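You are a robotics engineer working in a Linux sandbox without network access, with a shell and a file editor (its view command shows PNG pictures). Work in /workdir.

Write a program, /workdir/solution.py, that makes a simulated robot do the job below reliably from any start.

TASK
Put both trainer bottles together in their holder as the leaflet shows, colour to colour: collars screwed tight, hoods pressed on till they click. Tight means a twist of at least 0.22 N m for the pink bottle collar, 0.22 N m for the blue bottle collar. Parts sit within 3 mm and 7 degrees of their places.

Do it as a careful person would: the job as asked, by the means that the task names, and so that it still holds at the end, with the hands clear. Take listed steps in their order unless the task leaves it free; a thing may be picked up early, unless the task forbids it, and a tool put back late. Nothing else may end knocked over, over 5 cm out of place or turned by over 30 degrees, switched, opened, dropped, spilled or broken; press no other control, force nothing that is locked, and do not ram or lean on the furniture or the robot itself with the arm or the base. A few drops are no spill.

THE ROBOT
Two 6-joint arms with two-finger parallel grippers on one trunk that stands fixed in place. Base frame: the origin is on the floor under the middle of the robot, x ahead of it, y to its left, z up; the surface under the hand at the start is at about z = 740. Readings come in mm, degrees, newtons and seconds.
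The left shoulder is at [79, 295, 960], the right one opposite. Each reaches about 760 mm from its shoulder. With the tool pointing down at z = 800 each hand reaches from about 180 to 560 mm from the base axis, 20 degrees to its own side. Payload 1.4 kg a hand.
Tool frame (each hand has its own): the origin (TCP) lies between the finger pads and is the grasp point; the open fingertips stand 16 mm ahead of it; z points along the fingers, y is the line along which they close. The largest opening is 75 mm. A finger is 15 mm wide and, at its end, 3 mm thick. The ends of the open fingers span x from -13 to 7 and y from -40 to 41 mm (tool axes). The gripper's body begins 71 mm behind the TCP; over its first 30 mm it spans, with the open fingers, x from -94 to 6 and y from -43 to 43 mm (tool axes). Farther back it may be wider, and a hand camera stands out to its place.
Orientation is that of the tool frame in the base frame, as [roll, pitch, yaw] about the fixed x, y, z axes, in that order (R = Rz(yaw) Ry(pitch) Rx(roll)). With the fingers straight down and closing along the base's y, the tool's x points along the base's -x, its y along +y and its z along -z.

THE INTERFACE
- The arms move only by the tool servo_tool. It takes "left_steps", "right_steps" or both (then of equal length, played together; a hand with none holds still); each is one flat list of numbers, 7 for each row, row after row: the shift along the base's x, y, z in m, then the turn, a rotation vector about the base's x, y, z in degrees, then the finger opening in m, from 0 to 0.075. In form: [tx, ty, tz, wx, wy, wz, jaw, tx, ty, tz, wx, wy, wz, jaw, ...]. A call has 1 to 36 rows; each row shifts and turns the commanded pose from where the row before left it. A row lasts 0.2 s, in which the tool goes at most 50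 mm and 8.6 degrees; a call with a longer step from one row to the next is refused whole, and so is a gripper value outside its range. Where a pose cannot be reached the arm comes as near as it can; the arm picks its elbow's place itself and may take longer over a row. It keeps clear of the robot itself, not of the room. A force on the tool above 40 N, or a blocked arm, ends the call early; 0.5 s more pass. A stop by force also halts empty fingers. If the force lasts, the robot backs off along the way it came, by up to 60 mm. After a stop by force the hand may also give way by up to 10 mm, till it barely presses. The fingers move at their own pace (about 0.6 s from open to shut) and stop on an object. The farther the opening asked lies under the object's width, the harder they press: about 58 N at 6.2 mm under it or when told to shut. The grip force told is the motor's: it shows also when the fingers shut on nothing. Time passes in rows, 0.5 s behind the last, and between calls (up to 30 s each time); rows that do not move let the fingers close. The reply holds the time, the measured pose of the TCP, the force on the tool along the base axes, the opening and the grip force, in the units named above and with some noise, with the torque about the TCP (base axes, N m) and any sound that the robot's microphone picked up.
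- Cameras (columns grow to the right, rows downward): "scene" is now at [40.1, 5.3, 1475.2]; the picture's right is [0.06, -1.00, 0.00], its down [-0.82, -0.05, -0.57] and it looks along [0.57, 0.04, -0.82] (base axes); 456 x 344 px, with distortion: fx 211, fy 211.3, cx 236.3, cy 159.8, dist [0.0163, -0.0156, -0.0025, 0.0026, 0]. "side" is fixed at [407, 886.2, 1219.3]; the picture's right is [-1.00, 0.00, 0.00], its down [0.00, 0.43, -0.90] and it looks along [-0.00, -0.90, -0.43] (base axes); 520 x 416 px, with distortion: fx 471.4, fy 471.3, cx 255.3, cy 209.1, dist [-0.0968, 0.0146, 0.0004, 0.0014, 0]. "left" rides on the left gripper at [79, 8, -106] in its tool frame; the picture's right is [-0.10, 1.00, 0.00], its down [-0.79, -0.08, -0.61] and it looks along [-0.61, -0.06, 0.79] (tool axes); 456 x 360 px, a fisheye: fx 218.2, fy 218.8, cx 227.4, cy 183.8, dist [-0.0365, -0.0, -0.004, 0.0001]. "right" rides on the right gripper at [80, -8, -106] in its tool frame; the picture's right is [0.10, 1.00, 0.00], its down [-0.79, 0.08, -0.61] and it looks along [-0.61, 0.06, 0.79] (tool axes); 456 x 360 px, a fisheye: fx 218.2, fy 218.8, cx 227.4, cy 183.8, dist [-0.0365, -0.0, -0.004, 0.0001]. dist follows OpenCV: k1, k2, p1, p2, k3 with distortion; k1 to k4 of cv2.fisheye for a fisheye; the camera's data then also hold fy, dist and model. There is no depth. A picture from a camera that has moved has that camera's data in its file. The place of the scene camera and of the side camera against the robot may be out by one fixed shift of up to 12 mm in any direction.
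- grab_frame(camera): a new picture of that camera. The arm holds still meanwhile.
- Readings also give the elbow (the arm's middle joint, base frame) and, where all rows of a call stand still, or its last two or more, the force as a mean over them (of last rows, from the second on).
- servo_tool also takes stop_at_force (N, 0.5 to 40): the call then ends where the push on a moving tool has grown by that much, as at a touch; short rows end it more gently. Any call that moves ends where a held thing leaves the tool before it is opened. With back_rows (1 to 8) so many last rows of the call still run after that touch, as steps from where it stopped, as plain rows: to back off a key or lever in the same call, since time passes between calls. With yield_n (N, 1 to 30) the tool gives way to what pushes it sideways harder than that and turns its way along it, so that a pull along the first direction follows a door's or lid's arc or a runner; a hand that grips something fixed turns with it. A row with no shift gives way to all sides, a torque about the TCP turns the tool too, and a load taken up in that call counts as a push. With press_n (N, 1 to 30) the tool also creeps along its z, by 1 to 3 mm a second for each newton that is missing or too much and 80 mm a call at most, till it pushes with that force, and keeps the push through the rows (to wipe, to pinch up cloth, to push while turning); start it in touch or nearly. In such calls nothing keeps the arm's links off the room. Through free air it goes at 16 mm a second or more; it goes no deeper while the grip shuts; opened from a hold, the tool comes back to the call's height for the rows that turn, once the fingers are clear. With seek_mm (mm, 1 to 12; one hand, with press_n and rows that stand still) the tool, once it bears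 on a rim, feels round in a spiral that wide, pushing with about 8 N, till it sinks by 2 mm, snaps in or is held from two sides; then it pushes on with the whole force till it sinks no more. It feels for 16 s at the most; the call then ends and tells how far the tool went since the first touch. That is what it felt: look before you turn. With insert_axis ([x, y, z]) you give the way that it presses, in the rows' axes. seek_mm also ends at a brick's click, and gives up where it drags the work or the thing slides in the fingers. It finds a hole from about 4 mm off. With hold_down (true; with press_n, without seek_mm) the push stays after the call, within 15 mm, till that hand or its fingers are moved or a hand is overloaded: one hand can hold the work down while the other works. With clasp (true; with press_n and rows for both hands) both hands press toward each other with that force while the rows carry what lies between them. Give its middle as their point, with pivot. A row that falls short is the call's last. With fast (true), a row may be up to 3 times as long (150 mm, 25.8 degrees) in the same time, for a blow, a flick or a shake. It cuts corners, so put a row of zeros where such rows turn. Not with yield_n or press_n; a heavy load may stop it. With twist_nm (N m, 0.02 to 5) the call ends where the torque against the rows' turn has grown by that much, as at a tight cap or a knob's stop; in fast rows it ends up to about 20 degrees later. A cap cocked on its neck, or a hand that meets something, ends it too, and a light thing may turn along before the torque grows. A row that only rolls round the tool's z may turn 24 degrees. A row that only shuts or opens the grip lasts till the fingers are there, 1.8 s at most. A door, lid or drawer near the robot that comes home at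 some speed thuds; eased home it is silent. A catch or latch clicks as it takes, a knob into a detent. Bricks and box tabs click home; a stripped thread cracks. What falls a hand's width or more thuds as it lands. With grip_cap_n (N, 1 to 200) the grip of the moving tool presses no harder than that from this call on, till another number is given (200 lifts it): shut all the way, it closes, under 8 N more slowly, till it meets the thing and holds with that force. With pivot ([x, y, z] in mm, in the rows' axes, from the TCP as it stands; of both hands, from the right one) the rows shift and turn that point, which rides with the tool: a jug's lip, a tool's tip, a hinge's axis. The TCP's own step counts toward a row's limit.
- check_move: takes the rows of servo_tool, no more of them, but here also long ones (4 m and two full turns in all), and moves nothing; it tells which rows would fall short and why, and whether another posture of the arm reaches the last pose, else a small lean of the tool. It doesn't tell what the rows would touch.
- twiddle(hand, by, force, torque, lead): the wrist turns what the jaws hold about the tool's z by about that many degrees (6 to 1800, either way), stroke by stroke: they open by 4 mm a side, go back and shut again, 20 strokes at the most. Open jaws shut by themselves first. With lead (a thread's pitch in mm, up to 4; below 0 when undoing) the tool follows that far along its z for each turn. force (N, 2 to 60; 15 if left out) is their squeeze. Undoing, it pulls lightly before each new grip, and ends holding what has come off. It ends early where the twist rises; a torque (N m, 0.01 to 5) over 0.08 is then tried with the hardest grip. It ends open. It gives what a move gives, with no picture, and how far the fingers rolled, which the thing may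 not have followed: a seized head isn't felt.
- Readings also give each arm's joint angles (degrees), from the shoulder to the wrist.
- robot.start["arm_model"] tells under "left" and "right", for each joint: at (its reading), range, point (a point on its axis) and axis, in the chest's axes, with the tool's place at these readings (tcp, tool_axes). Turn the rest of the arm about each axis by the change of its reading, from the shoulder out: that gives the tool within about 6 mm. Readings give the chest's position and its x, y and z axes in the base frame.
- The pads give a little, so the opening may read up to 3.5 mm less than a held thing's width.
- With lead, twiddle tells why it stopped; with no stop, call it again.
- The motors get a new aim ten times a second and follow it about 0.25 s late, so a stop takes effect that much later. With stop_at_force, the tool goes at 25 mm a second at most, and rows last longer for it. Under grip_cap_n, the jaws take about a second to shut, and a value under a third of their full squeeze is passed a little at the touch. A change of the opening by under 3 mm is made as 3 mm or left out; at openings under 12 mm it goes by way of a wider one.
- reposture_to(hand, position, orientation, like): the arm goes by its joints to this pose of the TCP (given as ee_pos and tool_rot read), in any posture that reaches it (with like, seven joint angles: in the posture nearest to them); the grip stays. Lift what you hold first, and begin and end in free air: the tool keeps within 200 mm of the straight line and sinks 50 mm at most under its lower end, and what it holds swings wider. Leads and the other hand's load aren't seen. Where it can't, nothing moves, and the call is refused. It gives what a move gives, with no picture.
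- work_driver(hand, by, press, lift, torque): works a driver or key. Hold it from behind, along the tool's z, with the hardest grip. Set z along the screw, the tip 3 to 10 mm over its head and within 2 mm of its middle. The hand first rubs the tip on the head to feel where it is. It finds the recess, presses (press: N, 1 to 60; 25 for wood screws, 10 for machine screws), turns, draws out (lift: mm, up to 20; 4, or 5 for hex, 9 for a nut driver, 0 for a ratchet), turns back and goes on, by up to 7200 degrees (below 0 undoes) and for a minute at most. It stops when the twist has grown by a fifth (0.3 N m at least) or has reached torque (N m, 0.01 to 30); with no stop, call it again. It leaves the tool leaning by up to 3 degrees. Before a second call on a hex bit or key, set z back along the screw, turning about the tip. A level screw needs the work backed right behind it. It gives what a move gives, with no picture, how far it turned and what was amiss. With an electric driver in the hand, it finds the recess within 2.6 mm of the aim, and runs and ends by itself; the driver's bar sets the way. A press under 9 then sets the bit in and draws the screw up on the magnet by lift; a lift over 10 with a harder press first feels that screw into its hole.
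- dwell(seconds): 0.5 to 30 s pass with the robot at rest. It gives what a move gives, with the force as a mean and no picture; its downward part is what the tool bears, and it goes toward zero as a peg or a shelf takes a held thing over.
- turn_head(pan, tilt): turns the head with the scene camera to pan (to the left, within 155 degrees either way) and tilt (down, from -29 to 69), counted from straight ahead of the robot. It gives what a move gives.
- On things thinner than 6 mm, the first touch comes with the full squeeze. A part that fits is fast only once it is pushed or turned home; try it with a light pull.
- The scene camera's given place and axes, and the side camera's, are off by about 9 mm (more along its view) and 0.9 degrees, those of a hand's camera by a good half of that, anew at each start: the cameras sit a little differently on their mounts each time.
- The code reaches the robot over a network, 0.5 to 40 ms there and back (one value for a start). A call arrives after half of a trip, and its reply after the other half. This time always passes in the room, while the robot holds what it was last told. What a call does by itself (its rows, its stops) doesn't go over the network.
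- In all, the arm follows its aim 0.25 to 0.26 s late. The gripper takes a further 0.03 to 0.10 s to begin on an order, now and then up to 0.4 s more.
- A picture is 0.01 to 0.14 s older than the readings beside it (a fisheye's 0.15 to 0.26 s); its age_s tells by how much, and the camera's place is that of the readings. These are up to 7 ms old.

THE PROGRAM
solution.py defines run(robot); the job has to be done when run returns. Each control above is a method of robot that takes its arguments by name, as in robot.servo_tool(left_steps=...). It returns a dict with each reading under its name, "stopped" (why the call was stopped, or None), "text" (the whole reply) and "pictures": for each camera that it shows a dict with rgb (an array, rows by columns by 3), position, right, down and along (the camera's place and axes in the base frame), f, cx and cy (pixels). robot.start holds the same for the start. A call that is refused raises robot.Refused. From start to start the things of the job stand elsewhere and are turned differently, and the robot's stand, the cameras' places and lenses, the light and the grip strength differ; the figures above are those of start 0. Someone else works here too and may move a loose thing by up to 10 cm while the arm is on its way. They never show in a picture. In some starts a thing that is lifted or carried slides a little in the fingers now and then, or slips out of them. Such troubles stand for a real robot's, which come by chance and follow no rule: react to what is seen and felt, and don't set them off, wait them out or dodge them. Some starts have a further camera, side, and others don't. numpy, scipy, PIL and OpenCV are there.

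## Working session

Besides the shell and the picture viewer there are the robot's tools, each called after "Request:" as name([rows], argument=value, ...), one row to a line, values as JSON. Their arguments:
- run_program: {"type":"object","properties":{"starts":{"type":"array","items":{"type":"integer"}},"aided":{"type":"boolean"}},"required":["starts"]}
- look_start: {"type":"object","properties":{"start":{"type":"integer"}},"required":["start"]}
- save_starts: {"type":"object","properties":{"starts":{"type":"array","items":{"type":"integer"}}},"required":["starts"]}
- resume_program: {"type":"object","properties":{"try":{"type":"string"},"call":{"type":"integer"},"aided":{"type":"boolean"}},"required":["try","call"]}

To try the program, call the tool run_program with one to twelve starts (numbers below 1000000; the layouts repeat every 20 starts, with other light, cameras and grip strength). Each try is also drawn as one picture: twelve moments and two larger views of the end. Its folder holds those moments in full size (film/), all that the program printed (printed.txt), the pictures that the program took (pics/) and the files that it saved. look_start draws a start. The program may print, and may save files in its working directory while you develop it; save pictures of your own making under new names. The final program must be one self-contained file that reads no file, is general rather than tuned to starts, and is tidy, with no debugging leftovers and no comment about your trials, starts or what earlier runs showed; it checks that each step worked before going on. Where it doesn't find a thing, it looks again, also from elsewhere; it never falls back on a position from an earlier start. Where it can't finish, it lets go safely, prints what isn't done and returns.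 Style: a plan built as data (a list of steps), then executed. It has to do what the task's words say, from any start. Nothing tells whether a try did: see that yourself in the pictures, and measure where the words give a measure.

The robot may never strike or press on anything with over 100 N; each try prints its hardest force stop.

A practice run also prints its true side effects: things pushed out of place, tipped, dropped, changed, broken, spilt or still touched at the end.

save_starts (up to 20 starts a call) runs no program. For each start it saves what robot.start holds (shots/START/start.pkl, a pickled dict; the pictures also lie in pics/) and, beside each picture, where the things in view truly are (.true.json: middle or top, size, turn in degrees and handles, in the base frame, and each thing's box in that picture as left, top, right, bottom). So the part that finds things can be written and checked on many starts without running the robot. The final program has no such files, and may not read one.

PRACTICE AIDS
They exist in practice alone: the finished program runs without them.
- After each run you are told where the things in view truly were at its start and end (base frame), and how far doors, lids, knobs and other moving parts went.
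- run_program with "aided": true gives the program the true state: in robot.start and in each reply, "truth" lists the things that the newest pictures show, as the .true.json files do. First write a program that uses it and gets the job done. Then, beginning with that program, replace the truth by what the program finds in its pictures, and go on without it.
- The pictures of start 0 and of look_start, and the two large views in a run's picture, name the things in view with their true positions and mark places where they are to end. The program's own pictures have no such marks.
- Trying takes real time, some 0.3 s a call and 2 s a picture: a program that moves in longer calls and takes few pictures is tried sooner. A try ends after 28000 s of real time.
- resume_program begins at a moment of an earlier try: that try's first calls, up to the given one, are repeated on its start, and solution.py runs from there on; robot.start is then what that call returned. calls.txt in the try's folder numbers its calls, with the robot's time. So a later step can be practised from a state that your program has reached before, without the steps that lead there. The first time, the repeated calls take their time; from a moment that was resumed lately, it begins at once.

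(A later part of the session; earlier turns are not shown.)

```bash
cd /workdir; cat src/d_world.py
```

```text
# ---------------------------------------------------------------- what is where

KINDS = ("well", "bottle", "ring", "straw", "teat", "collar", "hood")
COLOURS = ("pink", "blue")
TRAY, PLATE, NECK = 4., 8., 112.
POSTS = dict(ring=(25., 60.), straw=(7., 46.))
REST_HEIGHT = dict(well=0., bottle=TRAY / 2, ring=TRAY + 59.5, straw=TRAY, teat=TRAY, collar=TRAY, hood=TRAY)
WORKSPACE = np.array([[180., -580.], [760., 580.]])
SIGHT = 480.


def spread(tilt, yaw, across, height):
    """Standard deviations of a part's place, from degrees and mm."""
    return np.r_[np.radians([tilt, tilt, yaw]), across, across, height]


class World:
    """A Kalman filter over the arms' errors and the parts' places, fed with the outlines in the pictures."""

    def __init__(self, start):
        self.arms = {hand: Arm(hand, start) for hand in SIDE}
        self.parts = {(colour, kind): Part(kind, colour) for colour in COLOURS for kind in KINDS}
        self.slot, size = {}, 0
        for thing in [*self.arms.values(), *self.parts.values()]:
            width = Arm.SIZE if isinstance(thing, Arm) else 6
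            self.slot[thing], size = slice(size, size + width), size + width
        self.cov = np.diag(np.r_[Arm.SPREAD, Arm.SPREAD, np.ones(6 * len(self.parts))] ** 2)
        self.last_seen = {arm: arm.q for arm in self.arms.values()}
        self.stands, self.back = {}, WORKSPACE[1, 0]

    def known(self):
        return [part for part in self.parts.values() if part.place is not None]

    def note_fixtures(self):
        """The rings and straws stand on posts that stay behind, and the leaflet leans behind them all."""
        for part in self.known():
            if part.kind in POSTS and not part.arm and not part.fitted and part.pose.lean < 15:
                radius, top = POSTS[part.kind]
                self.stands[part] = (*part.pose.p[:2], radius, TABLE + TRAY + top)
        if self.stands:
            self.back = max(stand[0] for stand in self.stands.values()) + 70

    def sort_by_colour(self, kind):
        """Of two parts that look alike, each goes with the bottle whose other parts are nearer."""
        pair = [self.parts[colour, kind] for colour in COLOURS]
        others = [[p.pose.p for p in self.known() if p.paint == colour and p.kind != "well"] for colour in COLOURS]
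        if all(part.place is not None for part in pair) and all(others):
            if (pair[0].pose.p - pair[1].pose.p) @ (np.mean(others[0], 0) - np.mean(others[1], 0)) < 0:
                for colour, part in zip(COLOURS, pair[::-1]):
                    part.colour, self.parts[colour, kind] = colour, part

    def seat(self, part):
        """The pose of a part when it is home."""
        well, bottle = (self.parts[part.colour, kind].pose for kind in ("well", "bottle"))
        along = self.parts["blue", "well"].pose.p - self.parts["pink", "well"].pose.p
        R = rz(np.arctan2(along[1], along[0]))
        if part.kind == "bottle":
            return Pose(R, well.p + UP * PLATE)
        return Pose(R, bottle.apply(UP * NECK) + UP * (HANDLING[part.kind].seat - NECK))

    def calibrate(self, shots):
        size = 2 * Arm.SIZE
        self.cov[:size, :size] = 2 * calibrate(list(self.arms.values()), shots)

    def put(self, part, place, deviations, arm=None):
        """Gives a part a new place, forgetting what was known of the old one."""
        own = self.slot[part]
        part.place, part.arm = place, arm
        self.cov[own, :] = self.cov[:, own] = 0
        self.cov[own, own] = np.diag(deviations ** 2)

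    def loosen(self, parts, deviations):
        """Allows for the parts having moved together by about so much."""
        for a, b in itertools.product(parts, repeat=2):
            self.cov[self.slot[a], self.slot[b]] += np.diag(deviations ** 2)

    def forget_rest(self, arm, q):
        """The rest of an arm's error fades as its posture changes."""
        keep = .97 * np.exp(-np.degrees(norm(q - self.last_seen[arm])) / 25)
        own = slice(self.slot[arm].start + Arm.REST.start, self.slot[arm].stop)
        self.last_seen[arm] = q
        arm.x[Arm.REST] *= keep
        self.cov[own, :] *= keep
        self.cov[:, own] *= keep
        self.cov[own, own] += (1 - keep ** 2) * np.diag(Arm.SPREAD[Arm.REST] ** 2)

    def view(self, shot):
        grippers = [(Gripper(shot.jaw), shot.arm.tool(shot.q), None)]
        if shot.q is shot.arm.q:
            other = self.arms[OTHER[shot.arm.hand]]
            grippers.append((Gripper(other.jaw), other.tool(), None))
        return View(shot, shot.arm.camera(shot.q), grippers)

    def blockers(self, view, part, pose):
        disc = [(DISC, Pose(np.eye(3), np.r_[pose.p[:2], TABLE + REST_HEIGHT["ring"]]), None)]
        return (view.blockers + [(p.shape, p.pose, p.paint) for p in self.known() if p is not part]
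                + disc * (part.kind == "ring" and not part.arm and not part.fitted))

    def relative(self, part, pose, shot, camera_twists):
        """How the part turns and shifts against the camera with each number of the state."""
        J, A = np.zeros((6, len(self.cov))), about(pose.p)
        J[:, self.slot[shot.arm]] -= A @ camera_twists
        J[:, self.slot[part]] = np.eye(6)
        if part.arm:
            J[:, self.slot[part.arm]] += A @ part.arm.twists()[0]
            J[:, self.slot[part]] = np.kron(np.eye(2), part.arm.tool().R)
        return J

    def advance(self, step):
        for arm in self.arms.values():
            arm.x += step[self.slot[arm]]
        for part in self.known():
            part.place = part.place.nudged(step[self.slot[part]])

    def observe(self, shot, parts=None):
        """Corrects arms and parts by a picture; tells for each part in view what share of its outline is there."""
        for arm in self.arms.values():
            self.forget_rest(arm, shot.q if arm is shot.arm else arm.q)
        view, twists, outlines, reaches, support = self.view(shot), shot.arm.twists(shot.q)[1], {}, {}, {}
        for part in self.known() if parts is None else parts:
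            pose = part.pose
            distance = norm(pose.p - view.camera.p)
            if distance < SIGHT:
                J = self.relative(part, pose, shot, twists)[3:]
                doubt = np.sqrt(np.trace(J @ self.cov @ J.T)) * view.lens.f[0] / distance
                reaches[part] = np.clip(2 * doubt, 3, 12), np.clip(1.8 * view.lens.f[0] / distance, 2, 4)
        prior, moved = np.linalg.inv(self.cov), np.zeros(len(self.cov))
        H = prior
        for turn, share in enumerate((1, .7, .45, .3, .2, 0, 0)):
            view.camera, H, g = shot.arm.camera(shot.q), prior.copy(), -prior @ moved
            for part, (first_reach, last_reach) in reaches.items():
                pose = part.pose
                if turn == 0 or turn == 3 and first_reach > 4:
                    outlines[part] = view.visible(part, pose, self.blockers(view, part, pose))
                if enough(outlines[part]):
                    reach = round(max(last_reach, first_reach * share))
                    support[part], local, pull = view.measure(part, pose, outlines[part], reach)
                    J = self.relative(part, pose, shot, twists)
                    H += J.T @ local @ J
                    g += J.T @ pull
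            step = np.linalg.solve(H, g)
            self.advance(step)
            moved += step
        self.cov = np.linalg.inv(H)
        self.cov = (self.cov + self.cov.T) / 2
        return support

    def fit(self, views, part, pose, deviations):
        """Fits a guess to the nearest views that show it; returns the share of its outline that is there, and the pose."""
        outlines = {}
        for view in sorted(views, key=lambda v: norm(v.camera.p - pose.p)):
            if len(outlines) < 5 and norm(view.camera.p - pose.p) < SIGHT:
                outline = view.visible(part, pose, self.blockers(view, part, pose))
                if enough(outline):
                    outlines[view] = outline
        prior, moved, shares = np.diag(deviations ** -2.), np.zeros(6), [0.]
        for reach in (9, 7, 5, 3, 2, 2) if outlines else ():
            shares, Hs, gs = zip(*(view.measure(part, pose, outline, reach) for view, outline in outlines.items()))
            step = np.linalg.solve(prior + sum(Hs), sum(gs) - prior @ moved)
            pose, moved = pose.nudged(step), moved + step
        counts = [(outline[2] != WHITE).sum() for outline in outlines.values()] or [0]
        return np.dot(shares, counts) / (sum(counts) + 12), pose

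    def guesses(self, view, middle, radius, parts, poses_of):
        """The parts' best places for a patch of their paint, the likeliest first."""
        found = []
        for part in {p.kind: p for p in parts[::-1]}.values():
            matches = [(0., None)]
            for pose in poses_of(part):
                mark = pose.apply(part.shape.mark)
                spot = view.on_level(middle, mark[2])
                distance = norm(spot - view.camera.p)
                inside = (spot[:2] > WORKSPACE[0]).all() and (spot[:2] < WORKSPACE[1]).all()
                if inside and distance < SIGHT and 10 < radius * distance / view.lens.f[0] < 110:
                    matches.append(view.match(part, pose.moved(spot - mark), radius))
            score, pose = max(matches, key=lambda m: m[0])
            if score > .3:
                found.append((score, part, view.match(part, pose, 4)[1]))
        return sorted(found, key=lambda f: -f[0])[:3]

    def find(self, shots, parts, poses_of, doubt):
        """Looks for parts in the shots and gives those that it finds their places; doubt is the cameras' error in mm."""
        views, options = [self.view(shot) for shot in shots], []
        for part in parts:
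            part.place = part.arm = None

        def accept(least):
            for share, like, pose, rest in sorted(options, key=lambda option: -option[0]):
                wanted = [p for p in parts if p.place is None and (p.kind, p.paint) == (like.kind, like.paint)]
                middle = pose.apply(like.shape.mark)
                if wanted and share > least and all(norm(p.pose.apply(p.shape.mark) - middle) > 25 for p in self.known()):
                    self.put(wanted[0], Pose(pose.R, np.r_[pose.p[:2], rest]), spread(1, 8, 8, 2 if like.kind == "bottle" else .7))

        for view, paint in itertools.product(views, HUE):
            for middle, radius in view.patches(paint, self.known()):
                missing = [p for p in parts if p.place is None and p.paint == paint]
                for _, part, pose in self.guesses(view, middle, radius, missing, poses_of):
                    share, fitted = self.fit(views, part, pose, spread(1.5, 15, 15, doubt))
                    options.append((share - (fitted.p - pose.p)[2] ** 2 / (8 * doubt) ** 2, part, fitted, pose.p[2]))
                accept(.72)
        accept(.45)
        return options


def standing(part):
    """The poses of a part as it is laid out."""
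    yaws = np.arange(0, 180, 22.5) if part.kind == "ring" else [0]
    return [Pose(rz(np.radians(yaw)), UP * (TABLE + REST_HEIGHT[part.kind])) for yaw in yaws]
```

```bash
cd /workdir; cat src/e_planner.py src/f_rig.py
```

```text
# ---------------------------------------------------------------- keeping clear

PLATFORM_EDGE, PLATFORM_TOP = 172., 865.
TRAY_RIM = 12.
CLEAR = 14.
JOINT_SWEEP = np.array([1, 1, 1, .6, .5, .3])
HEADINGS = np.arange(-150, 151, 10.)
PINCH = np.array([1.5, 0., 10.5])
REST_POSTURE = np.array([25., 0., 100., 60., 0., 0.])


@dataclass(frozen=True)
class Handling:
    """How a kind of part is taken and put on; heights in mm."""
    grasp: float      # of the pinch over the part's foot
    width: float      # of the part between the fingers
    force: float      # of the grip, N
    lift: float       # till it is free of what it stood on
    seat: float       # of its foot over the bottle's, when it is home
    clear: float      # over the seat, where it is free to move sideways
    mouth: float      # over the seat, where it has to be in line
    drop: float       # over the seat, where it is let go
    rim: float        # over the seat, of what it has to meet


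HANDLING = dict(
    bottle=Handling(grasp=74, width=53, force=20, lift=55, seat=0, clear=20, mouth=20, drop=2, rim=20),
    ring=Handling(grasp=3, width=52, force=15, lift=65, seat=90, clear=22, mouth=22, drop=5, rim=22),
    straw=Handling(grasp=96.5, width=14.5, force=12, lift=65, seat=26.6, clear=86, mouth=2, drop=1, rim=86),
    teat=Handling(grasp=32, width=11, force=7, lift=45, seat=114.6, clear=10, mouth=6, drop=1, rim=8),
    collar=Handling(grasp=11, width=51.5, force=20, lift=45, seat=96.5, clear=58, mouth=21, drop=0, rim=20),
    hood=Handling(grasp=11, width=51.5, force=15, lift=45, seat=115.2, clear=39, mouth=7, drop=0, rim=8),
)


class Stuck(Exception):
    """A step did not work out."""


def gripper_balls(jaw):
    """Balls (x, y, z, radius) that cover a gripper and its camera, in the tool frame."""
    balls = [(x, y, -78, 19) for x in (-76, -44, -12) for y in (-26, 0, 26)]
    balls += [(-44, 0, -105, 33), (-44, 0, -138, 35), (82, 0, -112, 18), (50, 0, -110, 8), (15, 0, -110, 8)]
    for z, side in itertools.product((14, 7, -2, -12, -24, -36, -49, -62), (1, -1)):
        half, back = np.interp(z, *FINGER_THICKNESS) / 2, np.interp(z, *FINGER_BACK) - 12 * (z < -55)
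        for x in np.linspace(FINGER_FRONT - half, back + min(half, 5), int((FINGER_FRONT - back) / 14) + 2):
            balls.append((x, side * (jaw / 2 + half), z, half))
    return np.array(balls)


def part_balls(part):
    """Small balls round a part, in its own frame."""
    shape, angle = part.shape, np.linspace(0, 2 * np.pi, 10, endpoint=False)
    balls = [np.c_[r * np.cos(angle), r * np.sin(angle), z + 0 * angle, 2 + 0 * angle]
             for r, z in shape.corners[cv2.convexHull(shape.corners.astype(np.float32), returnPoints=False)[:, 0]]]
    if shape.handle is not None:
        balls += [[(flip * r, 0, z, 6)] for r, z in shape.handle for flip in (1, -1)]
    return np.concatenate(balls)


def placed(pose, balls):
    return np.c_[pose.apply(balls[:, :3]), balls[:, 3]]


def link_balls(arm, q):
    _, points, axes = forward(arm.hand, q + arm.bend(q))
    kink = points[2] + rz(q[0]) @ ry(q[1] + q[2]) @ [FOREARM[0], 0, 40]
    line = np.linspace(0, 1, 5)[:, None]
    centres = np.r_[points[1] + line * (points[2] - points[1]), kink + line * (points[3] - kink),
                    [points[4], points[4] - 60 * axes[4]]]
    return np.c_[centres + arm.x[Arm.FOOT], np.r_[[48] * 5, [42] * 5, 40, 42]]


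def columns(part):
    """Upright cylinders (x, y, radius, top) that cover a part."""
    pose, shape = part.pose, part.shape
    if pose.lean > 15:
        balls = placed(pose, part_balls(part))
        return [(x, y, 12, z + r) for x, y, z, r in balls]
    found = [(*pose.p[:2], shape.radius, pose.p[2] + dict(straw=88, teat=20).get(part.kind, shape.top)),
             (*pose.p[:2], 8, pose.p[2] + shape.top)]
    if shape.handle is not None:
        found += [(*pose.apply(np.array([flip * r, 0, 0]))[:2], 6, pose.p[2] + z)
                  for r, z in ((32, 7), (41, 6), (50, -4)) for flip in (1, -1)]
    return found


class Space:
    """Measures the room round an arm; without are parts that it may touch, others are the other arm's postures."""

    def __init__(self, world, hand, jaw, without=(), load=None, others=None):
        self.arm, other = world.arms[hand], world.arms[OTHER[hand]]
        self.body = gripper_balls(jaw)
        held = [(part, part.place) for part in world.known() if part.arm is self.arm]
        self.load = [placed(place, part_balls(part)) for part, place in ([load] if load else held)]
        standing_parts = [p for p in world.known() if not p.arm and p not in without and not (load and p is load[0])]
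        self.columns = np.array([c for p in standing_parts for c in columns(p)] + [(0, 0, 0, 0)]
                                + [stand for part, stand in world.stands.items() if part not in without])
        self.back = world.back
        other_body = np.concatenate([gripper_balls(other.jaw)] + [placed(p.place, part_balls(p))
                                                                  for p in world.known() if p.arm is other])
        self.other = np.concatenate([np.r_[placed(other.tool(q), other_body), link_balls(other, q)]
                                     for q in ([other.q] if others is None else others)] + [[[0, 0, 0, 0]]])

    def to_things(self, balls):
        aside = norm(balls[:, None, :2] - self.columns[:, :2]) - self.columns[:, 2]
        above = balls[:, 2:3] - self.columns[:, 3]
        gaps = np.hypot(np.maximum(aside, 0), np.maximum(above, 0)) + np.minimum(np.maximum(aside, above), 0)
        return (gaps.min(1) - balls[:, 3]).min()

    def clearance(self, q, loaded=True):
        """The least distance of the hand and its load from anything, less a margin for what is known roughly."""
        tool = self.arm.tool(q)
        hand, links = placed(tool, self.body), link_balls(self.arm, q)
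        x, _, z, r = np.r_[hand, links[-2:]].T
        gaps = [(z - r - TABLE - TRAY - np.clip(r, 0, TRAY_RIM)).min() + CLEAR / 2,
                (np.maximum(x - PLATFORM_EDGE, z - PLATFORM_TOP) - r).min() - 8,
                (np.maximum(.82 * (self.back - x) + .57 * (z - TABLE), z - 1020) - r).min() + CLEAR]
        hand = np.concatenate([hand] + [placed(tool, balls) for balls in self.load if loaded])
        whole = np.r_[hand, links]
        between = cdist(whole[:, :3], self.other[:, :3]) - whole[:, 3:] - self.other[:, 3]
        return min(*gaps, self.to_things(hand), between.min() - 15)

    def comfort(self, poses, loaded=True):
        """Over 0 where the arm can take all the poses, up to 1 where it has plenty of room in each."""
        postures = [self.arm.joints_for(pose) for pose in poses]
        room = min(joint_room(q) for q in postures)
        if room < 2:
            return -1.
        return min((room - 2) / 14, (min(self.clearance(q, loaded) for q in postures) - 3) / CLEAR, 1)

    def route(self, goal):
        """Postures on a free way to the goal: grows a tree of free stretches from each end till the two meet."""
        start, rng = self.arm.q, np.random.default_rng(0)
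        need = min(CLEAR, self.clearance(start) - 2, self.clearance(goal) - 2)

        def length(way):
            return sum(np.degrees(norm((b - a) * JOINT_SWEEP)) for a, b in zip(way, way[1:]))

        def free(a, b):
            steps = np.linspace(0, 1, int(length([a, b]) / 2) + 3)[1:-1]
            return all(self.clearance(a + t * (b - a)) >= need for t in rng.permutation(steps))

        def detours(q):
            tool, outward = self.arm.tool(q), rz(q[0])[:, 0]
            for up, back in ((35, 0), (70, 0), (70, 60), (120, 40)):
                yield self.arm.joints_for(tool.moved(up * UP - back * outward))
            yield np.r_[q[0], rest_posture(self.arm.hand)[1:]]
            while True:
                yield q + np.radians(rng.normal([0, -8, 0, -5, 0, 0], [14, 14, 18, 20, 18, 25]) * rng.uniform(.3, 1.6))

        def tidy(way):
            for i, j in itertools.combinations(range(len(way)), 2):
                if j > i + 1 and free(way[i], way[j]):
                    return tidy(way[:i + 1] + way[j:])
            return way

        if free(start, goal):
            return [start, goal]
        trees = [[start]], [[goal]]
        for vias in itertools.islice(zip(detours(start), detours(goal)), 250):
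            for via in vias:
                if joint_room(via) > 2 and self.clearance(via) >= need:
                    joined = [next((branch for branch in sorted(tree, key=lambda b: length(b + [via]))[:4]
                                    if free(branch[-1], via)), None) for tree in trees]
                    if all(joined):
                        return tidy(joined[0] + [via] + joined[1][::-1])
                    for tree, branch in zip(trees, joined):
                        tree += [branch + [via]] if branch else []
        raise Stuck(f"no free way for the {self.arm.hand} arm")


def rest_posture(hand):
    return np.radians(REST_POSTURE * [SIDE[hand], 1, 1, 1, 1, 1])


def bearing(hand, point):
    """Degrees from straight ahead to the point, as seen from the arm's shoulder."""
    away = point - shoulder(hand)
    return np.degrees(np.arctan2(away[1], away[0]))


def opening(part):
    return min(OPEN, HANDLING[part.kind].width + 26)


def grasp_pose(kind, foot, yaw, tilt):
    R = pointing(yaw, tilt)
    return Pose(R, foot + UP * HANDLING[kind].grasp - R @ PINCH)


def seat_space(world, hand, part):
    """The room for a hand that works on a part at its seat."""
    stack = [p for p in world.known() if p.colour == part.colour and p.fitted and p.kind != "ring"]
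    return Space(world, hand, min(OPEN, HANDLING[part.kind].width + 14), without=[part, *stack], others=[])


def widest_stroke(space, foot, tilt):
    """The headings, clockwise, of the longest turn that a hand can give a collar."""
    def free(yaw):
        return space.comfort([grasp_pose("collar", foot + UP * height, yaw, tilt) for height in (0, 14)]) > .1

    yaws = round(bearing(space.arm.hand, foot), -1) + np.arange(120, -121, -10.)
    return max((list(run) for ok, run in itertools.groupby(yaws, free) if ok), key=len, default=[])


def plan_transfer(world, hand, part, seat):
    """The merit of the best way for a hand to carry a part: its tilt, and its headings at both ends, in degrees."""
    how, start = HANDLING[part.kind], part.pose
    taking, putting = Space(world, hand, opening(part), without=[part], others=[]), seat_space(world, hand, part)
    yaws = HEADINGS

    def score(space, foot, heights, yaw, tilt):
        turn = abs(wrap(yaw - bearing(hand, foot), 360))
        comfort = space.comfort([grasp_pose(part.kind, foot + UP * h, yaw, tilt) for h in heights]) if turn < 125 else -1
        return np.sqrt(comfort) - (turn / 200) ** 2 if comfort > 0 else -np.inf

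    def take(yaw, tilt):
        return score(taking, start.p, (0, 25, how.lift + 10), yaw, tilt)

    def put(yaw, tilt):
        return score(putting, seat.p, (0, how.clear + 20), yaw, tilt)

    options = []
    for tilt in (0, 10, 20, 30, 38, 46, 54, 62, 70):
        liking = -(abs(tilt - (0 if part.kind in ("collar", "hood") else 15)) / 60) ** 1.5
        if part.kind == "collar":
            yaws = widest_stroke(putting, seat.p, tilt)
            liking += min(len(yaws), 16) / 16 if len(yaws) > 4 else -np.inf
        if part.kind == "ring":
            for skewed, a, b in itertools.product(np.arange(-50, 51, 10.), (90, -90), (90, -90)):
                first = wrap(np.degrees(start.yaw) + a + skewed + 90, 360)
                second = wrap(np.degrees(seat.yaw) + b + skewed + 90, 360)
                options.append((take(first, tilt) + put(second, tilt) + liking - (skewed / 100) ** 2, tilt, first, second))
        else:
            a, first = max((take(yaw, tilt), yaw) for yaw in HEADINGS)
            b, second = max(((put(yaw, tilt), yaw) for yaw in yaws), default=(-np.inf, 0))
            options.append((a + b + liking, tilt, first, second))
    return max(options)


def choose_transfer(world, part):
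    """The hand for a part, with its tilt and headings."""
    near = "left" if part.pose.p[1] > 0 else "right"
    plans = [(plan_transfer(world, near, part, world.seat(part)), near)]
    if plans[0][0][0] < 1.2 + (part.kind == "collar"):
        plans.append((plan_transfer(world, OTHER[near], part, world.seat(part)), OTHER[near]))
    (merit, *angles), hand = max(plans)
    if merit == -np.inf:
        raise Stuck(f"no way to carry the {part}")
    return hand, *angles


def plan_view(world, hand, point, across, others, without):
    """A posture from which the hand's camera sees a point from near and low, at right angles to a heading if given."""
    arm, space, options = world.arms[hand], Space(world, hand, OPEN, without=(), others=others), []
    sight, back_to_tool = Space(world, hand, OPEN, without=without, others=[]), arm.mount().p
    for heading, dip, distance, aside in itertools.product(range(-180, 180, 12), (20, 30, 42, 55), (220, 250, 280, 320, 370), (0, -25, 25)):
        square = 1 if across is None else abs(np.sin(np.radians(heading - across)))
        options.append((square * np.cos(np.radians(dip)) * (210 / distance) ** .7 - abs(aside) / 400, heading, dip, distance, aside))
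    for _, heading, dip, distance, aside in sorted(options, reverse=True):
        ray, R = rz(np.radians(heading)) @ ry(np.radians(dip))[:, 0], pointing(heading + aside, 56 - dip)
        q = arm.joints_for(Pose(R, point - distance * ray - R @ back_to_tool))
        if joint_room(q) > 5 and space.clearance(q) > CLEAR:
            line = np.c_[point - np.linspace(45, distance, 12)[:, None] * ray, np.full(12, 12.)]
            if sight.to_things(line) > 0:
                return q
    return None


# ---------------------------------------------------------------- moving and looking

SURVEY = [(330, 330, 960, 0, 5), (300, 430, 955, -35, 25), (440, 400, 950, -75, 5),
          (420, 230, 955, -45, 35), (400, 135, 950, -10, 15), (330, 190, 960, 45, 20)]
ROW_SHIFT, ROW_TURN, CALL_ROWS = 45., np.radians(8.), 36


def between(a, b, count):
    """So many poses in even steps from a to b, without a."""
    gap = a.gap(b)
    return [a.nudged(gap * (k + 1) / count) for k in range(count)]


class Rig:
    """The robot with what it knows: sends rows to the arms and feeds their pictures to the world."""

    def __init__(self, robot):
        self.robot, self.world = robot, World(robot.start)
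        self.arms = self.world.arms
        self.aim = {hand: read_pose(robot.start, hand) for hand in SIDE}
        self.jaw = dict.fromkeys(SIDE, OPEN)
        self.reading = {}
        self.note(robot.start)

    def note(self, reply):
        self.reading = {**self.reading, **reply}
        for hand, arm in self.arms.items():
            arm.q, arm.jaw = read_joints(self.reading, hand), self.reading[hand + "_gripper_width"]
            exact = inverse(hand, read_pose(self.reading, hand))
            if exact is not None and abs(exact - arm.q).max() < .003:
                arm.q = exact

    def send(self, paths, rest=1, **options):
        """Plays each hand's poses (as the motors read them), then rests some rows; tells why it stopped, if it did."""
        rows = {}
        for hand, path in paths.items():
            poses = [self.aim[hand]]
            for pose in path:
                gap = poses[-1].gap(pose)
                poses += between(poses[-1], pose, int(max(norm(gap[3:]) / ROW_SHIFT, norm(gap[:3]) / ROW_TURN)) + 1)
            rows[hand], self.aim[hand] = [a.gap(b) for a, b in zip(poses, poses[1:])], poses[-1]
        count = max(len(steps) for steps in rows.values()) + rest
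        for first in range(0, count, CALL_ROWS):
            call = {}
            for hand, steps in rows.items():
                padded = (steps + [np.zeros(6)] * count)[first:min(count, first + CALL_ROWS)]
                call[hand + "_steps"] = [float(v) for step in padded
                                         for v in (*step[3:] / 1000, *np.degrees(step[:3]), self.jaw[hand] / 1000)]
            reply = self.robot.servo_tool(**call, **options)
            self.note(reply)
            if reply["stopped"]:
                self.aim.update({hand: read_pose(reply, hand) for hand in paths})
                return reply["stopped"]
        return None

    def sweep(self, hand, way):
        """Poses for the rows along a way of postures, gentle at both ends."""
        fine = np.concatenate([np.linspace(a, b, 16, endpoint=False) for a, b in zip(way, way[1:])] + [way[-1:]])
        poses = [forward(hand, q)[0] for q in fine]
        gaps = np.array([a.gap(b) for a, b in zip(poses, poses[1:])])
        effort = np.max([norm(gaps[:, 3:]) / 40, norm(gaps[:, :3]) / np.radians(7.3),
                         abs(np.diff(fine, axis=0)).max(1) / np.radians(7)], 0)
        along = np.r_[0, np.cumsum(effort + 1e-9)]
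        shares = np.r_[.45, np.ones(int(along[-1])), .6, .25].cumsum()
        marks = shares / shares[-1] * along[-1]
        return [forward(hand, np.array([np.interp(m, along, joint) for joint in fine.T]))[0] for m in marks]

    def postures(self, hand, pose):
        q = self.arms[hand].joints_for(pose)
        if joint_room(q) < -4:
            raise Stuck(f"out of the {hand} arm's reach")
        return q

    def travel(self, hand, goal):
        """Takes the arm to a posture by a free way, if need be after clearing the other arm away."""
        arm, other = self.arms[hand], OTHER[hand]
        jaw = max(arm.jaw, self.jaw[hand])
        try:
            if Space(self.world, hand, jaw).clearance(goal) < Space(self.world, hand, jaw, others=[]).clearance(goal) < CLEAR:
                raise Stuck("the other arm is in the way")
            way = Space(self.world, hand, jaw).route(goal)
        except Stuck:
            self.follow(other, Space(self.world, other, self.jaw[other]).route(rest_posture(other)))
            way = Space(self.world, hand, jaw).route(goal)
        self.follow(hand, way)

    def follow(self, hand, way):
        stopped = self.send({hand: self.sweep(hand, way)})
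        if stopped or norm(read_pose(self.reading, hand).p - forward(hand, way[-1])[0].p) > 20:
            raise Stuck(f"the {hand} arm did not get through: {stopped}")

    def glide(self, hand, goal, pace=20., **options):
        """Moves the tool straight to a true pose, pace mm a row. On a short way the arm's present lag will last."""
        here, target = read_pose(self.reading, hand), forward(hand, self.postures(hand, goal))[0]
        target = target.nudged(here.gap(self.aim[hand]) * .85 * np.exp(-norm(target.p - here.p) / 30))
        count = int(norm(target.p - self.aim[hand].p) / pace) + 1
        return self.send({hand: between(self.aim[hand], target, count)}, **options)

    def fingers(self, hand, jaw, force=None):
        self.jaw[hand] = jaw
        self.send({hand: []}, rest=3, **({"grip_cap_n": force} if force else {}))

    def shoot(self, hand):
        arm = self.arms[hand]
        return Shot(arm, self.robot.grab_frame(camera=hand)["pictures"][hand]["rgb"], arm.q, arm.jaw)

    def look(self, hand):
        return self.world.observe(self.shoot(hand))

    def survey(self):
        """Looks the table over from several sides, calibrates the arms and finds the parts."""
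        world, shots = self.world, []
        for x, y, z, yaw, tilt in SURVEY:
            goals = {hand: inverse(hand, Pose(pointing(s * yaw, tilt), np.array([x, s * y, z]))) for hand, s in SIDE.items()}
            self.send({hand: self.sweep(hand, [self.arms[hand].q, goal]) for hand, goal in goals.items()})
            shots += [self.shoot(hand) for hand in SIDE]
        world.calibrate(shots)
        world.find(shots, list(world.parts.values()), standing, 8)
        for shot in shots:
            world.observe(shot)
        for kind in ("straw", "teat"):
            world.sort_by_colour(kind)
        world.note_fixtures()
```

```bash
cd /workdir; cat src/g_skills.py dev/hooks.py dev/x1.py build.py
```

```text
# ---------------------------------------------------------------- the job

SURE, SEEN = .65, .35
IN_GRIP = np.r_[np.radians([1., 2., 1.5]), 1.3, .6, 1.3]


class Worker(Rig):
    def confirm(self, hand, part):
        if self.look(hand).get(part, 1) < SEEN:
            raise Stuck(f"the {part} is not where it was")

    def watch(self, hands, part):
        """The best support for a part in the hands' pictures, or None where they don't show it."""
        return max((seen[part] for seen in map(self.look, hands) if part in seen), default=None)

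    def offset(self, part):
        return part.pose.p - self.world.seat(part).p

    def grip(self, hand, part):
        how = HANDLING[part.kind]
        self.fingers(hand, how.width - 3 if part.kind == "teat" else 0, how.force)

    def take(self, hand, part, yaw, tilt):
        how, world, arm = HANDLING[part.kind], self.world, self.arms[hand]

        def grasp(height):
            return grasp_pose(part.kind, part.pose.p + UP * height, yaw, tilt)

        world.loosen([part], spread(0, 2, 2, 0))
        self.confirm(hand, part)
        self.glide(hand, grasp(min(how.lift - 15, part.shape.top - how.grasp + 14)))
        self.confirm(hand, part)
        self.glide(hand, grasp(0), pace=10)
        self.confirm(hand, part)
        for _ in range(2):
            if norm(arm.tool().p - grasp(0).p) > 1.2:
                self.glide(hand, grasp(0))
        self.grip(hand, part)
        place = arm.tool().inverse() @ part.pose
        place.p[1] = 0
        world.put(part, place, IN_GRIP, arm)
        self.glide(hand, arm.tool().moved(UP * (how.lift + 10)), pace=12)
        self.confirm(hand, part)

    def hand_pose(self, part, height):
        """The tool pose that holds the part upright at a height over its seat."""
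        seat, pose = self.world.seat(part), part.pose
        yaw = pose.yaw + (wrap(seat.yaw - pose.yaw, np.pi) if part.kind == "ring" else 0)
        return Pose(rz(yaw), seat.p + UP * height) @ part.place.inverse()

    def line_up(self, hands, part, height):
        for _ in range(4):
            self.glide(hands[0], self.hand_pose(part, height), pace=10)
            self.watch(hands, part)
            if norm(self.offset(part)[:2]) < .7 and part.pose.lean < 1.5:
                return

    def lower(self, hand, part, height):
        """Lowers the part to a height over its seat, or till it bears on something; tells how high it is."""
        self.glide(hand, self.hand_pose(part, height), pace=5, stop_at_force=6, rest=2)
        return self.offset(part)[2]

    def put_on(self, hands, part):
        how, hand = HANDLING[part.kind], hands[0]
        self.world.loosen([part], IN_GRIP)
        self.watch(hands, part)
        if how.clear > how.mouth + 10:
            self.glide(hand, self.hand_pose(part, how.clear + 5), pace=10)
            self.watch(hands, part)
        self.glide(hand, self.hand_pose(part, how.mouth + 12), pace=10)
        self.watch(hands, part)
        for _ in range(4):
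            self.line_up(hands, part, how.mouth + 4)
            self.hover(hand, part)
            if self.lower(hand, part, how.drop) < max(how.mouth - 6, 4):
                return
            self.watch(hands, part)
        raise Stuck(f"the {part} does not go on")

    def let_go(self, hand, part):
        arm, how = self.arms[hand], HANDLING[part.kind]
        pose = part.pose
        self.fingers(hand, min(OPEN, arm.jaw + 15))
        self.world.put(part, pose.moved(-UP * self.offset(part)[2]), spread(2, 3, 1.5, 2))
        part.fitted = True
        self.glide(hand, arm.tool().moved(UP * (part.shape.top - how.grasp + 25)), pace=15)

    def fit(self, part):
        world, how = self.world, HANDLING[part.kind]
        hand, tilt, take_yaw, put_yaw = choose_transfer(world, part)
        self.jaw[hand] = opening(part)
        self.travel(hand, self.postures(hand, grasp_pose(part.kind, part.pose.p + UP * (how.lift + 10), take_yaw, tilt)))
        seat = world.seat(part)
        visits = [self.postures(hand, grasp_pose(part.kind, seat.p + UP * h, put_yaw, tilt)) for h in (0, how.clear + 20)]
        stroke = widest_stroke(seat_space(world, hand, part), seat.p, tilt) if part.kind == "collar" else []
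        visits += [self.postures(hand, grasp_pose(part.kind, seat.p, yaw, tilt)) for yaw in stroke[::3] + stroke[-1:]]
        stack = [p for p in world.known() if p.colour == part.colour and (p.fitted or p.kind == "well")]
        post = plan_view(world, OTHER[hand], seat.p + UP * how.rim, put_yaw, visits + [self.arms[hand].q], stack)
        self.jaw[OTHER[hand]] = OPEN
        self.travel(OTHER[hand], rest_posture(OTHER[hand]) if post is None else post)
        self.look(OTHER[hand])
        self.take(hand, part, take_yaw, tilt)
        self.travel(hand, visits[1])
        hands = [hand, OTHER[hand]]
        self.put_on(hands, part)
        self.finish(hands, part, stroke, tilt)
# ---- development harness
import pickle, os, time, sys, traceback
np.set_printoptions(precision=1, suppress=True, linewidth=200)
def P(*a):
    with open('out.txt','a') as f: print(*a,file=f)
class Proxy:
    """Counts the calls and logs them."""
    def __init__(s,robot,n=0): s.r=robot; s.start=robot.start; s.Refused=robot.Refused; s.n=n; s.truth=None; s.t=0; pickle.dump(robot.start,open('start.pkl','wb'))
    def __getattr__(s,name):
        def call(**kw):
            r=getattr(s.r,name)(**kw); s.n+=1
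            if r.get('truth'): s.truth=r['truth']
            s.t=r.get('time_s',s.t)
            e={k:v for k,v in r.items() if k not in('pictures','text','arm_model')}
            if name=='grab_frame': e['png']=cv2.imencode('.png',r['pictures'][kw['camera']]['rgb'])[1]
            else: e['text']=r.get('text')
            with open('calls.pkl','ab') as f: pickle.dump((s.n,name,kw,e),f)
            if r.get('stopped'): P('   STOP',s.n,r['stopped'])
            if name!='grab_frame' and 'ound' in (r.get('text') or ''): P('   TEXT',s.n,[l for l in r['text'].split('\n') if 'ound' in l])
            return r
        return call
def freeze(w):
    return dict(x={h:a.x.copy() for h,a in w.arms.items()},q={h:(a.q.copy(),a.jaw) for h,a in w.arms.items()},cov=w.cov.astype(np.float64),last={a.hand:q for a,q in w.last_seen.items()},
        parts={k:(None if p.place is None else (p.place.R.copy(),p.place.p.copy()),p.arm.hand if p.arm else None,p.fitted,w.slot[p].start) for k,p in w.parts.items()},
        stands={(p.colour,p.kind):s for p,s in w.stands.items()},back=w.back,wb={h:a.white_balance for h,a in w.arms.items()},mount={h:(a.nominal_mount.R,a.nominal_mount.p) for h,a in w.arms.items()})
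def thaw(w,d):
    for h,a in w.arms.items():
        a.x=d['x'][h].copy(); a.q,a.jaw=d['q'][h]; a.white_balance=d['wb'][h]; a.nominal_mount=Pose(*d['mount'][h]); w.last_seen[a]=d['last'][h]
    for k,p in w.parts.items():
        pl,h,p.fitted,st=d['parts'][k]; p.place=None if pl is None else Pose(pl[0].copy(),pl[1].copy()); p.arm=w.arms[h] if h else None; w.slot[p]=slice(st,st+6)
    if d['cov'] is not None: w.cov=d['cov'].copy()
    w.stands={w.parts[k]:s for k,s in d['stands'].items()}; w.back=d['back']
def truth_of(T,part):
    key={'well':'holder','teat':'wide teat','straw':'straw','bottle':part.colour+' trainer','ring':part.colour+' handle','collar':part.colour+' bottle collar','hood':part.colour+' teat hood'}[part.kind]
    T=[t for t in T or [] if key in t['name']]
    if not T: return None
    t=min(T,key=lambda t:norm(np.array(t['centre'])-part.pose.p)); c=np.array(t['centre'],float)
    if part.kind=='well': c=c+rz(np.radians(t['yaw']))[:,0]*(-65 if part.colour=='pink' else 65)
    return c,t
class Dev:
    def save_state(s,tag):
        pickle.dump(dict(n=s.robot.n,world=freeze(s.world),aim={h:(a.R,a.p) for h,a in s.aim.items()},jaw=dict(s.jaw),extra=getattr(s,'extra',None)),open(f'state_{tag}.pkl','wb')); P(f'#### state {tag} call {s.robot.n} t={s.robot.t}')
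    def load_state(s,path):
        d=pickle.load(open(path,'rb')); thaw(s.world,d['world']); s.aim={h:Pose(*a) for h,a in d['aim'].items()}; s.jaw=d['jaw']; s.robot.n=d['n']; s.extra=d['extra']; s.note(s.robot.start)
    def look(s,hand):
        shot=s.shoot(hand); before=freeze(s.world); before['cov']=before['cov'].astype(np.float32); sup=s.world.observe(shot); after=freeze(s.world); after['cov']=None
        with open('looks.pkl','ab') as f: pickle.dump((s.robot.n,hand,before,after,{(p.colour,p.kind):v for p,v in sup.items()}),f)
        txt=''
        for p in s.world.known():
            if p.arm:
                seat=s.world.seat(p); txt+=f' | held {p.kind} {sup.get(p,-1):.2f} in {p.place.p} lean {p.pose.lean:.1f} off {p.pose.p-seat.p}'
                a,b=truth_of(s.robot.truth,p),truth_of(s.robot.truth,s.world.parts[p.colour,'well' if p.kind=='bottle' else 'bottle'])
                if a and b: txt+=f" true {(a[0]-b[0])[:2]} z{a[1]['foot_top_z']} t{a[1]['tilt']}"
        P(f'  look {s.robot.n} {hand[0]}',' '.join(f'{p.colour[0]}{p.kind[:2]}{v*10:.0f}' for p,v in sup.items()),txt)
        return sup
    def report(s,colour=None):
        for p in s.world.known():
            a=truth_of(s.robot.truth,p)
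            if colour is None or p.colour==colour and (p.fitted or p.kind=='well'):
                P('     ',p,p.pose.p,f'lean {p.pose.lean:.1f} yaw {np.degrees(p.pose.yaw):.0f}',*(() if a is None else ('true',a[0],a[1]['foot_top_z'],a[1]['yaw'],a[1]['tilt'])))
    def status(s,hand,tag=''):
        m=read_pose(s.reading,hand); g=m.gap(s.aim[hand]); r=s.reading
        P(f'   {tag} n{s.robot.n} z {s.arms[hand].tool().p[2]:.1f} lag {g[3:]} {np.degrees(g[:3])} F {r[hand+"_contact_force"]} T {r[hand+"_wrist_torque"]} w {r[hand+"_gripper_width"]} g {r[hand+"_grip_force"]}')
class X(Dev,Worker):
    def fingers(s,hand,jaw,force=None):
        Worker.fingers(s,hand,jaw,force); s.status(hand,'fingers')
    def hover(s,hand,part): s.extra=hand; s.save_state(f'hover_{part.colour}_{part.kind}')
    def lower(s,hand,part,h):
        s.status(hand,'before'); z=Worker.lower(s,hand,part,h); s.status(hand,f'lowered {s.offset(part)}'); return z
    def yaws(s,c):
        out=''
        for k in ('well','bottle','ring','straw','teat','collar','hood'):
            p=s.world.parts[c,k]; a=truth_of(s.robot.truth,p)
            if a and (p.fitted or p.arm or k=='well'): out+=f" {k[:2]} {a[0]} y{a[1]['yaw']:.0f} t{a[1]['tilt']}"
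        P('     T',out)
    def stroke(s,hand,part,last,tilt,depth):
        arm=s.arms[hand]; tool=arm.tool(); centre=s.world.seat(part).p; yaw=np.degrees(np.arctan2(-tool.R[0,1],tool.R[1,1]))
        turn=wrap(yaw-last-150,360)+150; n=max(1,int(turn/7.5))
        start=tool.moved((centre-part.pose.p)*[1,1,0])
        path=[forward(hand,s.postures(hand,start.turned(rz(-np.radians(turn*k/n)),centre).moved(-UP*(depth+3*turn*k/n/360))))[0] for k in range(n+1)]
        for i in range(0,n+1,8):
            st=s.send({hand:path[i:i+8]},twist_nm=.3,rest=0); s.status(hand,f'turn {turn*min(n,i+7)/n:.0f} off {s.offset(part)}')
            if st: break
        return st
    def screw(s,hands,part,stroke,tilt):
        hand=hands[0]; arm=s.arms[hand]; stroke=stroke[max(0,(len(stroke)-19)//2):][:19]; P('stroke',stroke[0],stroke[-1],tilt)
        for k in range(7):
            st=s.stroke(hand,part,stroke[-1],tilt,2.5); s.look(hands[1]); s.yaws(part.colour)
            pose=part.pose; s.fingers(hand,66); s.world.put(part,pose,spread(1,1,1,1.5)); part.fitted=True
            s.look(hands[1]); s.yaws(part.colour)
            if st or k==6: break
            tool=arm.tool(); yaw=np.degrees(np.arctan2(-tool.R[0,1],tool.R[1,1])); yaw=wrap(yaw-stroke[-1],360)+stroke[-1]
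            s.send({hand:[forward(hand,s.postures(hand,grasp_pose('collar',part.pose.p,y,tilt)))[0] for y in np.linspace(yaw,stroke[0],int(abs(stroke[0]-yaw)/7.5)+2)]})
            s.look(hand); s.glide(hand,grasp_pose('collar',part.pose.p,stroke[0],tilt)); s.fingers(hand,0,30)
            s.world.put(part,arm.tool().inverse()@part.pose,IN_GRIP,arm)
        s.glide(hand,arm.tool().moved(UP*65),pace=15)
    def press(s,hands,part):
        hand=hands[0]; arm=s.arms[hand]; s.fingers(hand,0,30)
        for k in range(7):
            st=s.send({hand:[s.aim[hand].moved(-UP*2.5)]},rest=2); s.status(hand,f'press off {s.offset(part)}'); s.look(hands[1]); s.yaws(part.colour)
            if st or s.reading[hand+'_contact_force'][2]>30: break
        s.glide(hand,arm.tool()); s.let_go(hand,part)
    def finish(s,hands,part,stroke,tilt):
        s.watch(hands,part); s.extra=(hands,stroke,tilt); s.save_state(f'down_{part.colour}_{part.kind}'); s.yaws(part.colour)
        if part.kind=='collar': s.screw(hands,part,stroke,tilt)
        elif part.kind=='hood': s.press(hands,part)
        else: s.let_go(hands[0],part)
        s.watch(hands,part); s.report(part.colour)
def run(robot):
    s=X(Proxy(robot))
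    try:
        s.survey(); s.report(); s.save_state('survey')
        for kind in KINDS[1:]:
            for c in COLOURS:
                P('=====',c,kind,choose_transfer(s.world,s.world.parts[c,kind])); s.fit(s.world.parts[c,kind]); s.save_state(f'done_{c}_{kind}')
    except Exception: P(traceback.format_exc())
import glob,sys
src=''.join(open(f).read() for f in sorted(glob.glob('/workdir/src/[a-z]_*.py'))).rstrip()+'\n'
open('/workdir/dev/sol.py','w').write(src)
if len(sys.argv)>1 and sys.argv[1]=='final': open('/workdir/solution.py','w').write(src)
elif len(sys.argv)>1: open('/workdir/solution.py','w').write(src+'\n\n'+''.join(open(f).read() for f in sys.argv[1:]))
```

```bash
cd /workdir; ls runs | tail -8; ls runs/008_start44 | head -60; cat lk.py ed.py t_mock.py; cat runs/008_start44/printed.txt | head -20; sed -n 1,12p runs/008_start44/calls.txt
```

```text
007_start37
007_start38
008_start42
008_start44
008_start47
008_start50
008_start53
008_start56
calls.pkl
calls.txt
film
film.png
looks.pkl
out.txt
pics
printed.txt
solution.py
start.pkl
state_done_blue_bottle.pkl
state_done_blue_collar.pkl
state_done_blue_hood.pkl
state_done_blue_ring.pkl
state_done_blue_straw.pkl
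state_done_blue_teat.pkl
state_done_pink_bottle.pkl
state_done_pink_collar.pkl
state_done_pink_hood.pkl
state_done_pink_ring.pkl
state_done_pink_straw.pkl
state_done_pink_teat.pkl
state_down_blue_bottle.pkl
state_down_blue_collar.pkl
state_down_blue_hood.pkl
state_down_blue_ring.pkl
state_down_blue_straw.pkl
state_down_blue_teat.pkl
state_down_pink_bottle.pkl
state_down_pink_collar.pkl
state_down_pink_hood.pkl
state_down_pink_ring.pkl
state_down_pink_straw.pkl
state_down_pink_teat.pkl
state_hover_blue_bottle.pkl
state_hover_blue_collar.pkl
state_hover_blue_hood.pkl
state_hover_blue_ring.pkl
state_hover_blue_straw.pkl
state_hover_blue_teat.pkl
state_hover_pink_bottle.pkl
state_hover_pink_collar.pkl
state_hover_pink_hood.pkl
state_hover_pink_ring.pkl
state_hover_pink_straw.pkl
state_hover_pink_teat.pkl
state_survey.pkl
import sys,pickle; sys.path.insert(0,'/workdir/dev')
from tools import *
import re
src=open('/workdir/dev/hooks.py').read()
exec(src[:src.index('class Dev')])
def load(f):
    out=[]
    if not os.path.exists(f): return out
    with open(f,'rb') as h:
        while 1:
            try: out.append(pickle.load(h))
            except EOFError: return out
class Run:
    def __init__(s,d):
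        s.d=d; s.calls={c[0]:c for c in load(d+'/calls.pkl')}; s.looks={l[0]:l for l in load(d+'/looks.pkl')}
        n=int(re.search(r'start(\d+)',d).group(1))
        s.start=pickle.load(open(d+'/start.pkl','rb')) if os.path.exists(d+'/start.pkl') else pickle.load(open(f'/workdir/shots/{n}/start.pkl','rb'))
    def at(s,n,after=True):
        _,hand,b,a,sup=s.looks[n]; w=World(s.start); thaw(w,b)
        if after: thaw(w,a)
        arm=w.arms[hand]; return w,Shot(arm,cv2.imdecode(s.calls[n][3]['png'],1),arm.q,arm.jaw)
if __name__=='__main__':
    ims=[];runs={}
    for a in sys.argv[1:]:
        d,n=a.split(':'); r=runs.get(d) or runs.setdefault(d,Run('/workdir/runs/'+d)); raw=n.endswith('r'); n=int(n.rstrip('r')); w,s=r.at(n)
        im=np.ascontiguousarray(cv2.resize(s.rgb[:,:,::-1],None,fx=2,fy=2,interpolation=cv2.INTER_CUBIC)[::-1,::-1] if raw else overlay(w,s,2)); cv2.putText(im,a,(5,20),0,.7,(0,0,255),2); ims.append(im)
    grid(ims,2)
def sub(f,*pairs):
    s=open(f).read()
    for a,b in pairs:
        assert s.count(a)==1,(f,a,s.count(a))
        s=s.replace(a,b)
    open(f,'w').write(s)
def span(f,a,b,new):
    s=open(f).read(); i=s.index(a); j=s.index(b,i) if b else len(s)
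    open(f,'w').write(s[:i]+new+s[j:])
import sys,os,pickle,importlib; sys.path.insert(0,'/workdir'); sys.path.insert(0,'/workdir/dev')
import numpy as np, solution as S, tl
from tools import truth_poses
from scipy.spatial.transform import Rotation
class Mock:
    class Refused(Exception): pass
    def __init__(s,n):
        s.start=pickle.load(open(f'/workdir/shots/{n}/start.pkl','rb')); s.pose={h:S.read_pose(s.start,h) for h in S.SIDE}; s.jaw={h:75 for h in S.SIDE}; s.t=0; s.rows=0
    def reply(s):
        r=dict(stopped=None,time_s=s.t,text='')
        for h,p in s.pose.items():
            q=S.inverse(h,p); assert q is not None,('unreachable',h,p.p); q=np.degrees(q); g=S.SIDE[h]
            r.update({h+'_ee_pos':list(p.p),h+'_tool_rot':list(Rotation.from_matrix(p.R).as_euler('xyz',degrees=True)),h+'_joint angles':[-g*q[0],q[1],0,q[2],q[3],90-g*q[4],-g*q[5]],h+'_gripper_width':s.jaw[h] if s.jaw[h]>1 else s.width,h+'_grip_force':0,h+'_contact_force':[0,0,0],h+'_wrist_torque':[0,0,0]})
        return r
    width=50
    def servo_tool(s,**kw):
        for h in S.SIDE:
            if h+'_steps' in kw:
                rows=np.reshape(kw[h+'_steps'],(-1,7)); assert 0<len(rows)<=36
                for r in rows:
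                    assert np.linalg.norm(r[:3])<=.05 and np.linalg.norm(r[3:6])<=8.6,r
                    s.pose[h]=s.pose[h].nudged(np.r_[np.radians(r[3:6]),r[:3]*1000]); s.jaw[h]=r[6]*1000
                    assert S.inverse(h,s.pose[h]) is not None,('unreachable row',h)
        s.t+=len(rows)*.2+.5
        return s.reply()
    def grab_frame(s,camera): return dict(pictures={camera:s.start['pictures'][camera]})
def main(n):
    os.chdir('/workdir'); T=tl.truth(n); os.makedirs('/tmp/mock%d'%n,exist_ok=True); os.chdir('/tmp/mock%d'%n); os.system('rm -f *')
    def survey(s):
        tp=truth_poses(T)
        for k,p in s.world.parts.items():
            P=sorted(tp[k],key=lambda t:-t.p[1]*(1 if k[0]=='pink' else -1))[0]; s.world.put(p,S.Pose(P.R,P.p),S.spread(1,1,1,1))
        s.world.note_fixtures()
        for x,y,z,yaw,tilt in S.SURVEY:
            goals={h:S.inverse(h,S.Pose(S.pointing(g*yaw,tilt),np.array([x,g*y,z]))) for h,g in S.SIDE.items()}
            s.send({h:s.sweep(h,[s.arms[h].q,goal]) for h,goal in goals.items()})
    S.Rig.survey=survey; S.World.observe=lambda s,shot,parts=None:{}
    f=S.Rig.fingers
    import time; t0=time.time(); m=Mock(n); S.run(m); o=open('out.txt').read(); print(n,'t',round(m.t),'cpu',round(time.time()-t0),o.count('done_'),o[-600:] if 'Traceback' in o else '')
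main(int(sys.argv[1]))
1 2.8 s servo_tool
2 2.8 s grab_frame
3 2.8 s grab_frame
4 5.7 s servo_tool
5 5.7 s grab_frame
6 5.7 s grab_frame
7 8.3 s servo_tool
8 8.3 s grab_frame
9 8.3 s grab_frame
10 11.0 s servo_tool
11 11.1 s grab_frame
12 11.1 s grab_frame
```

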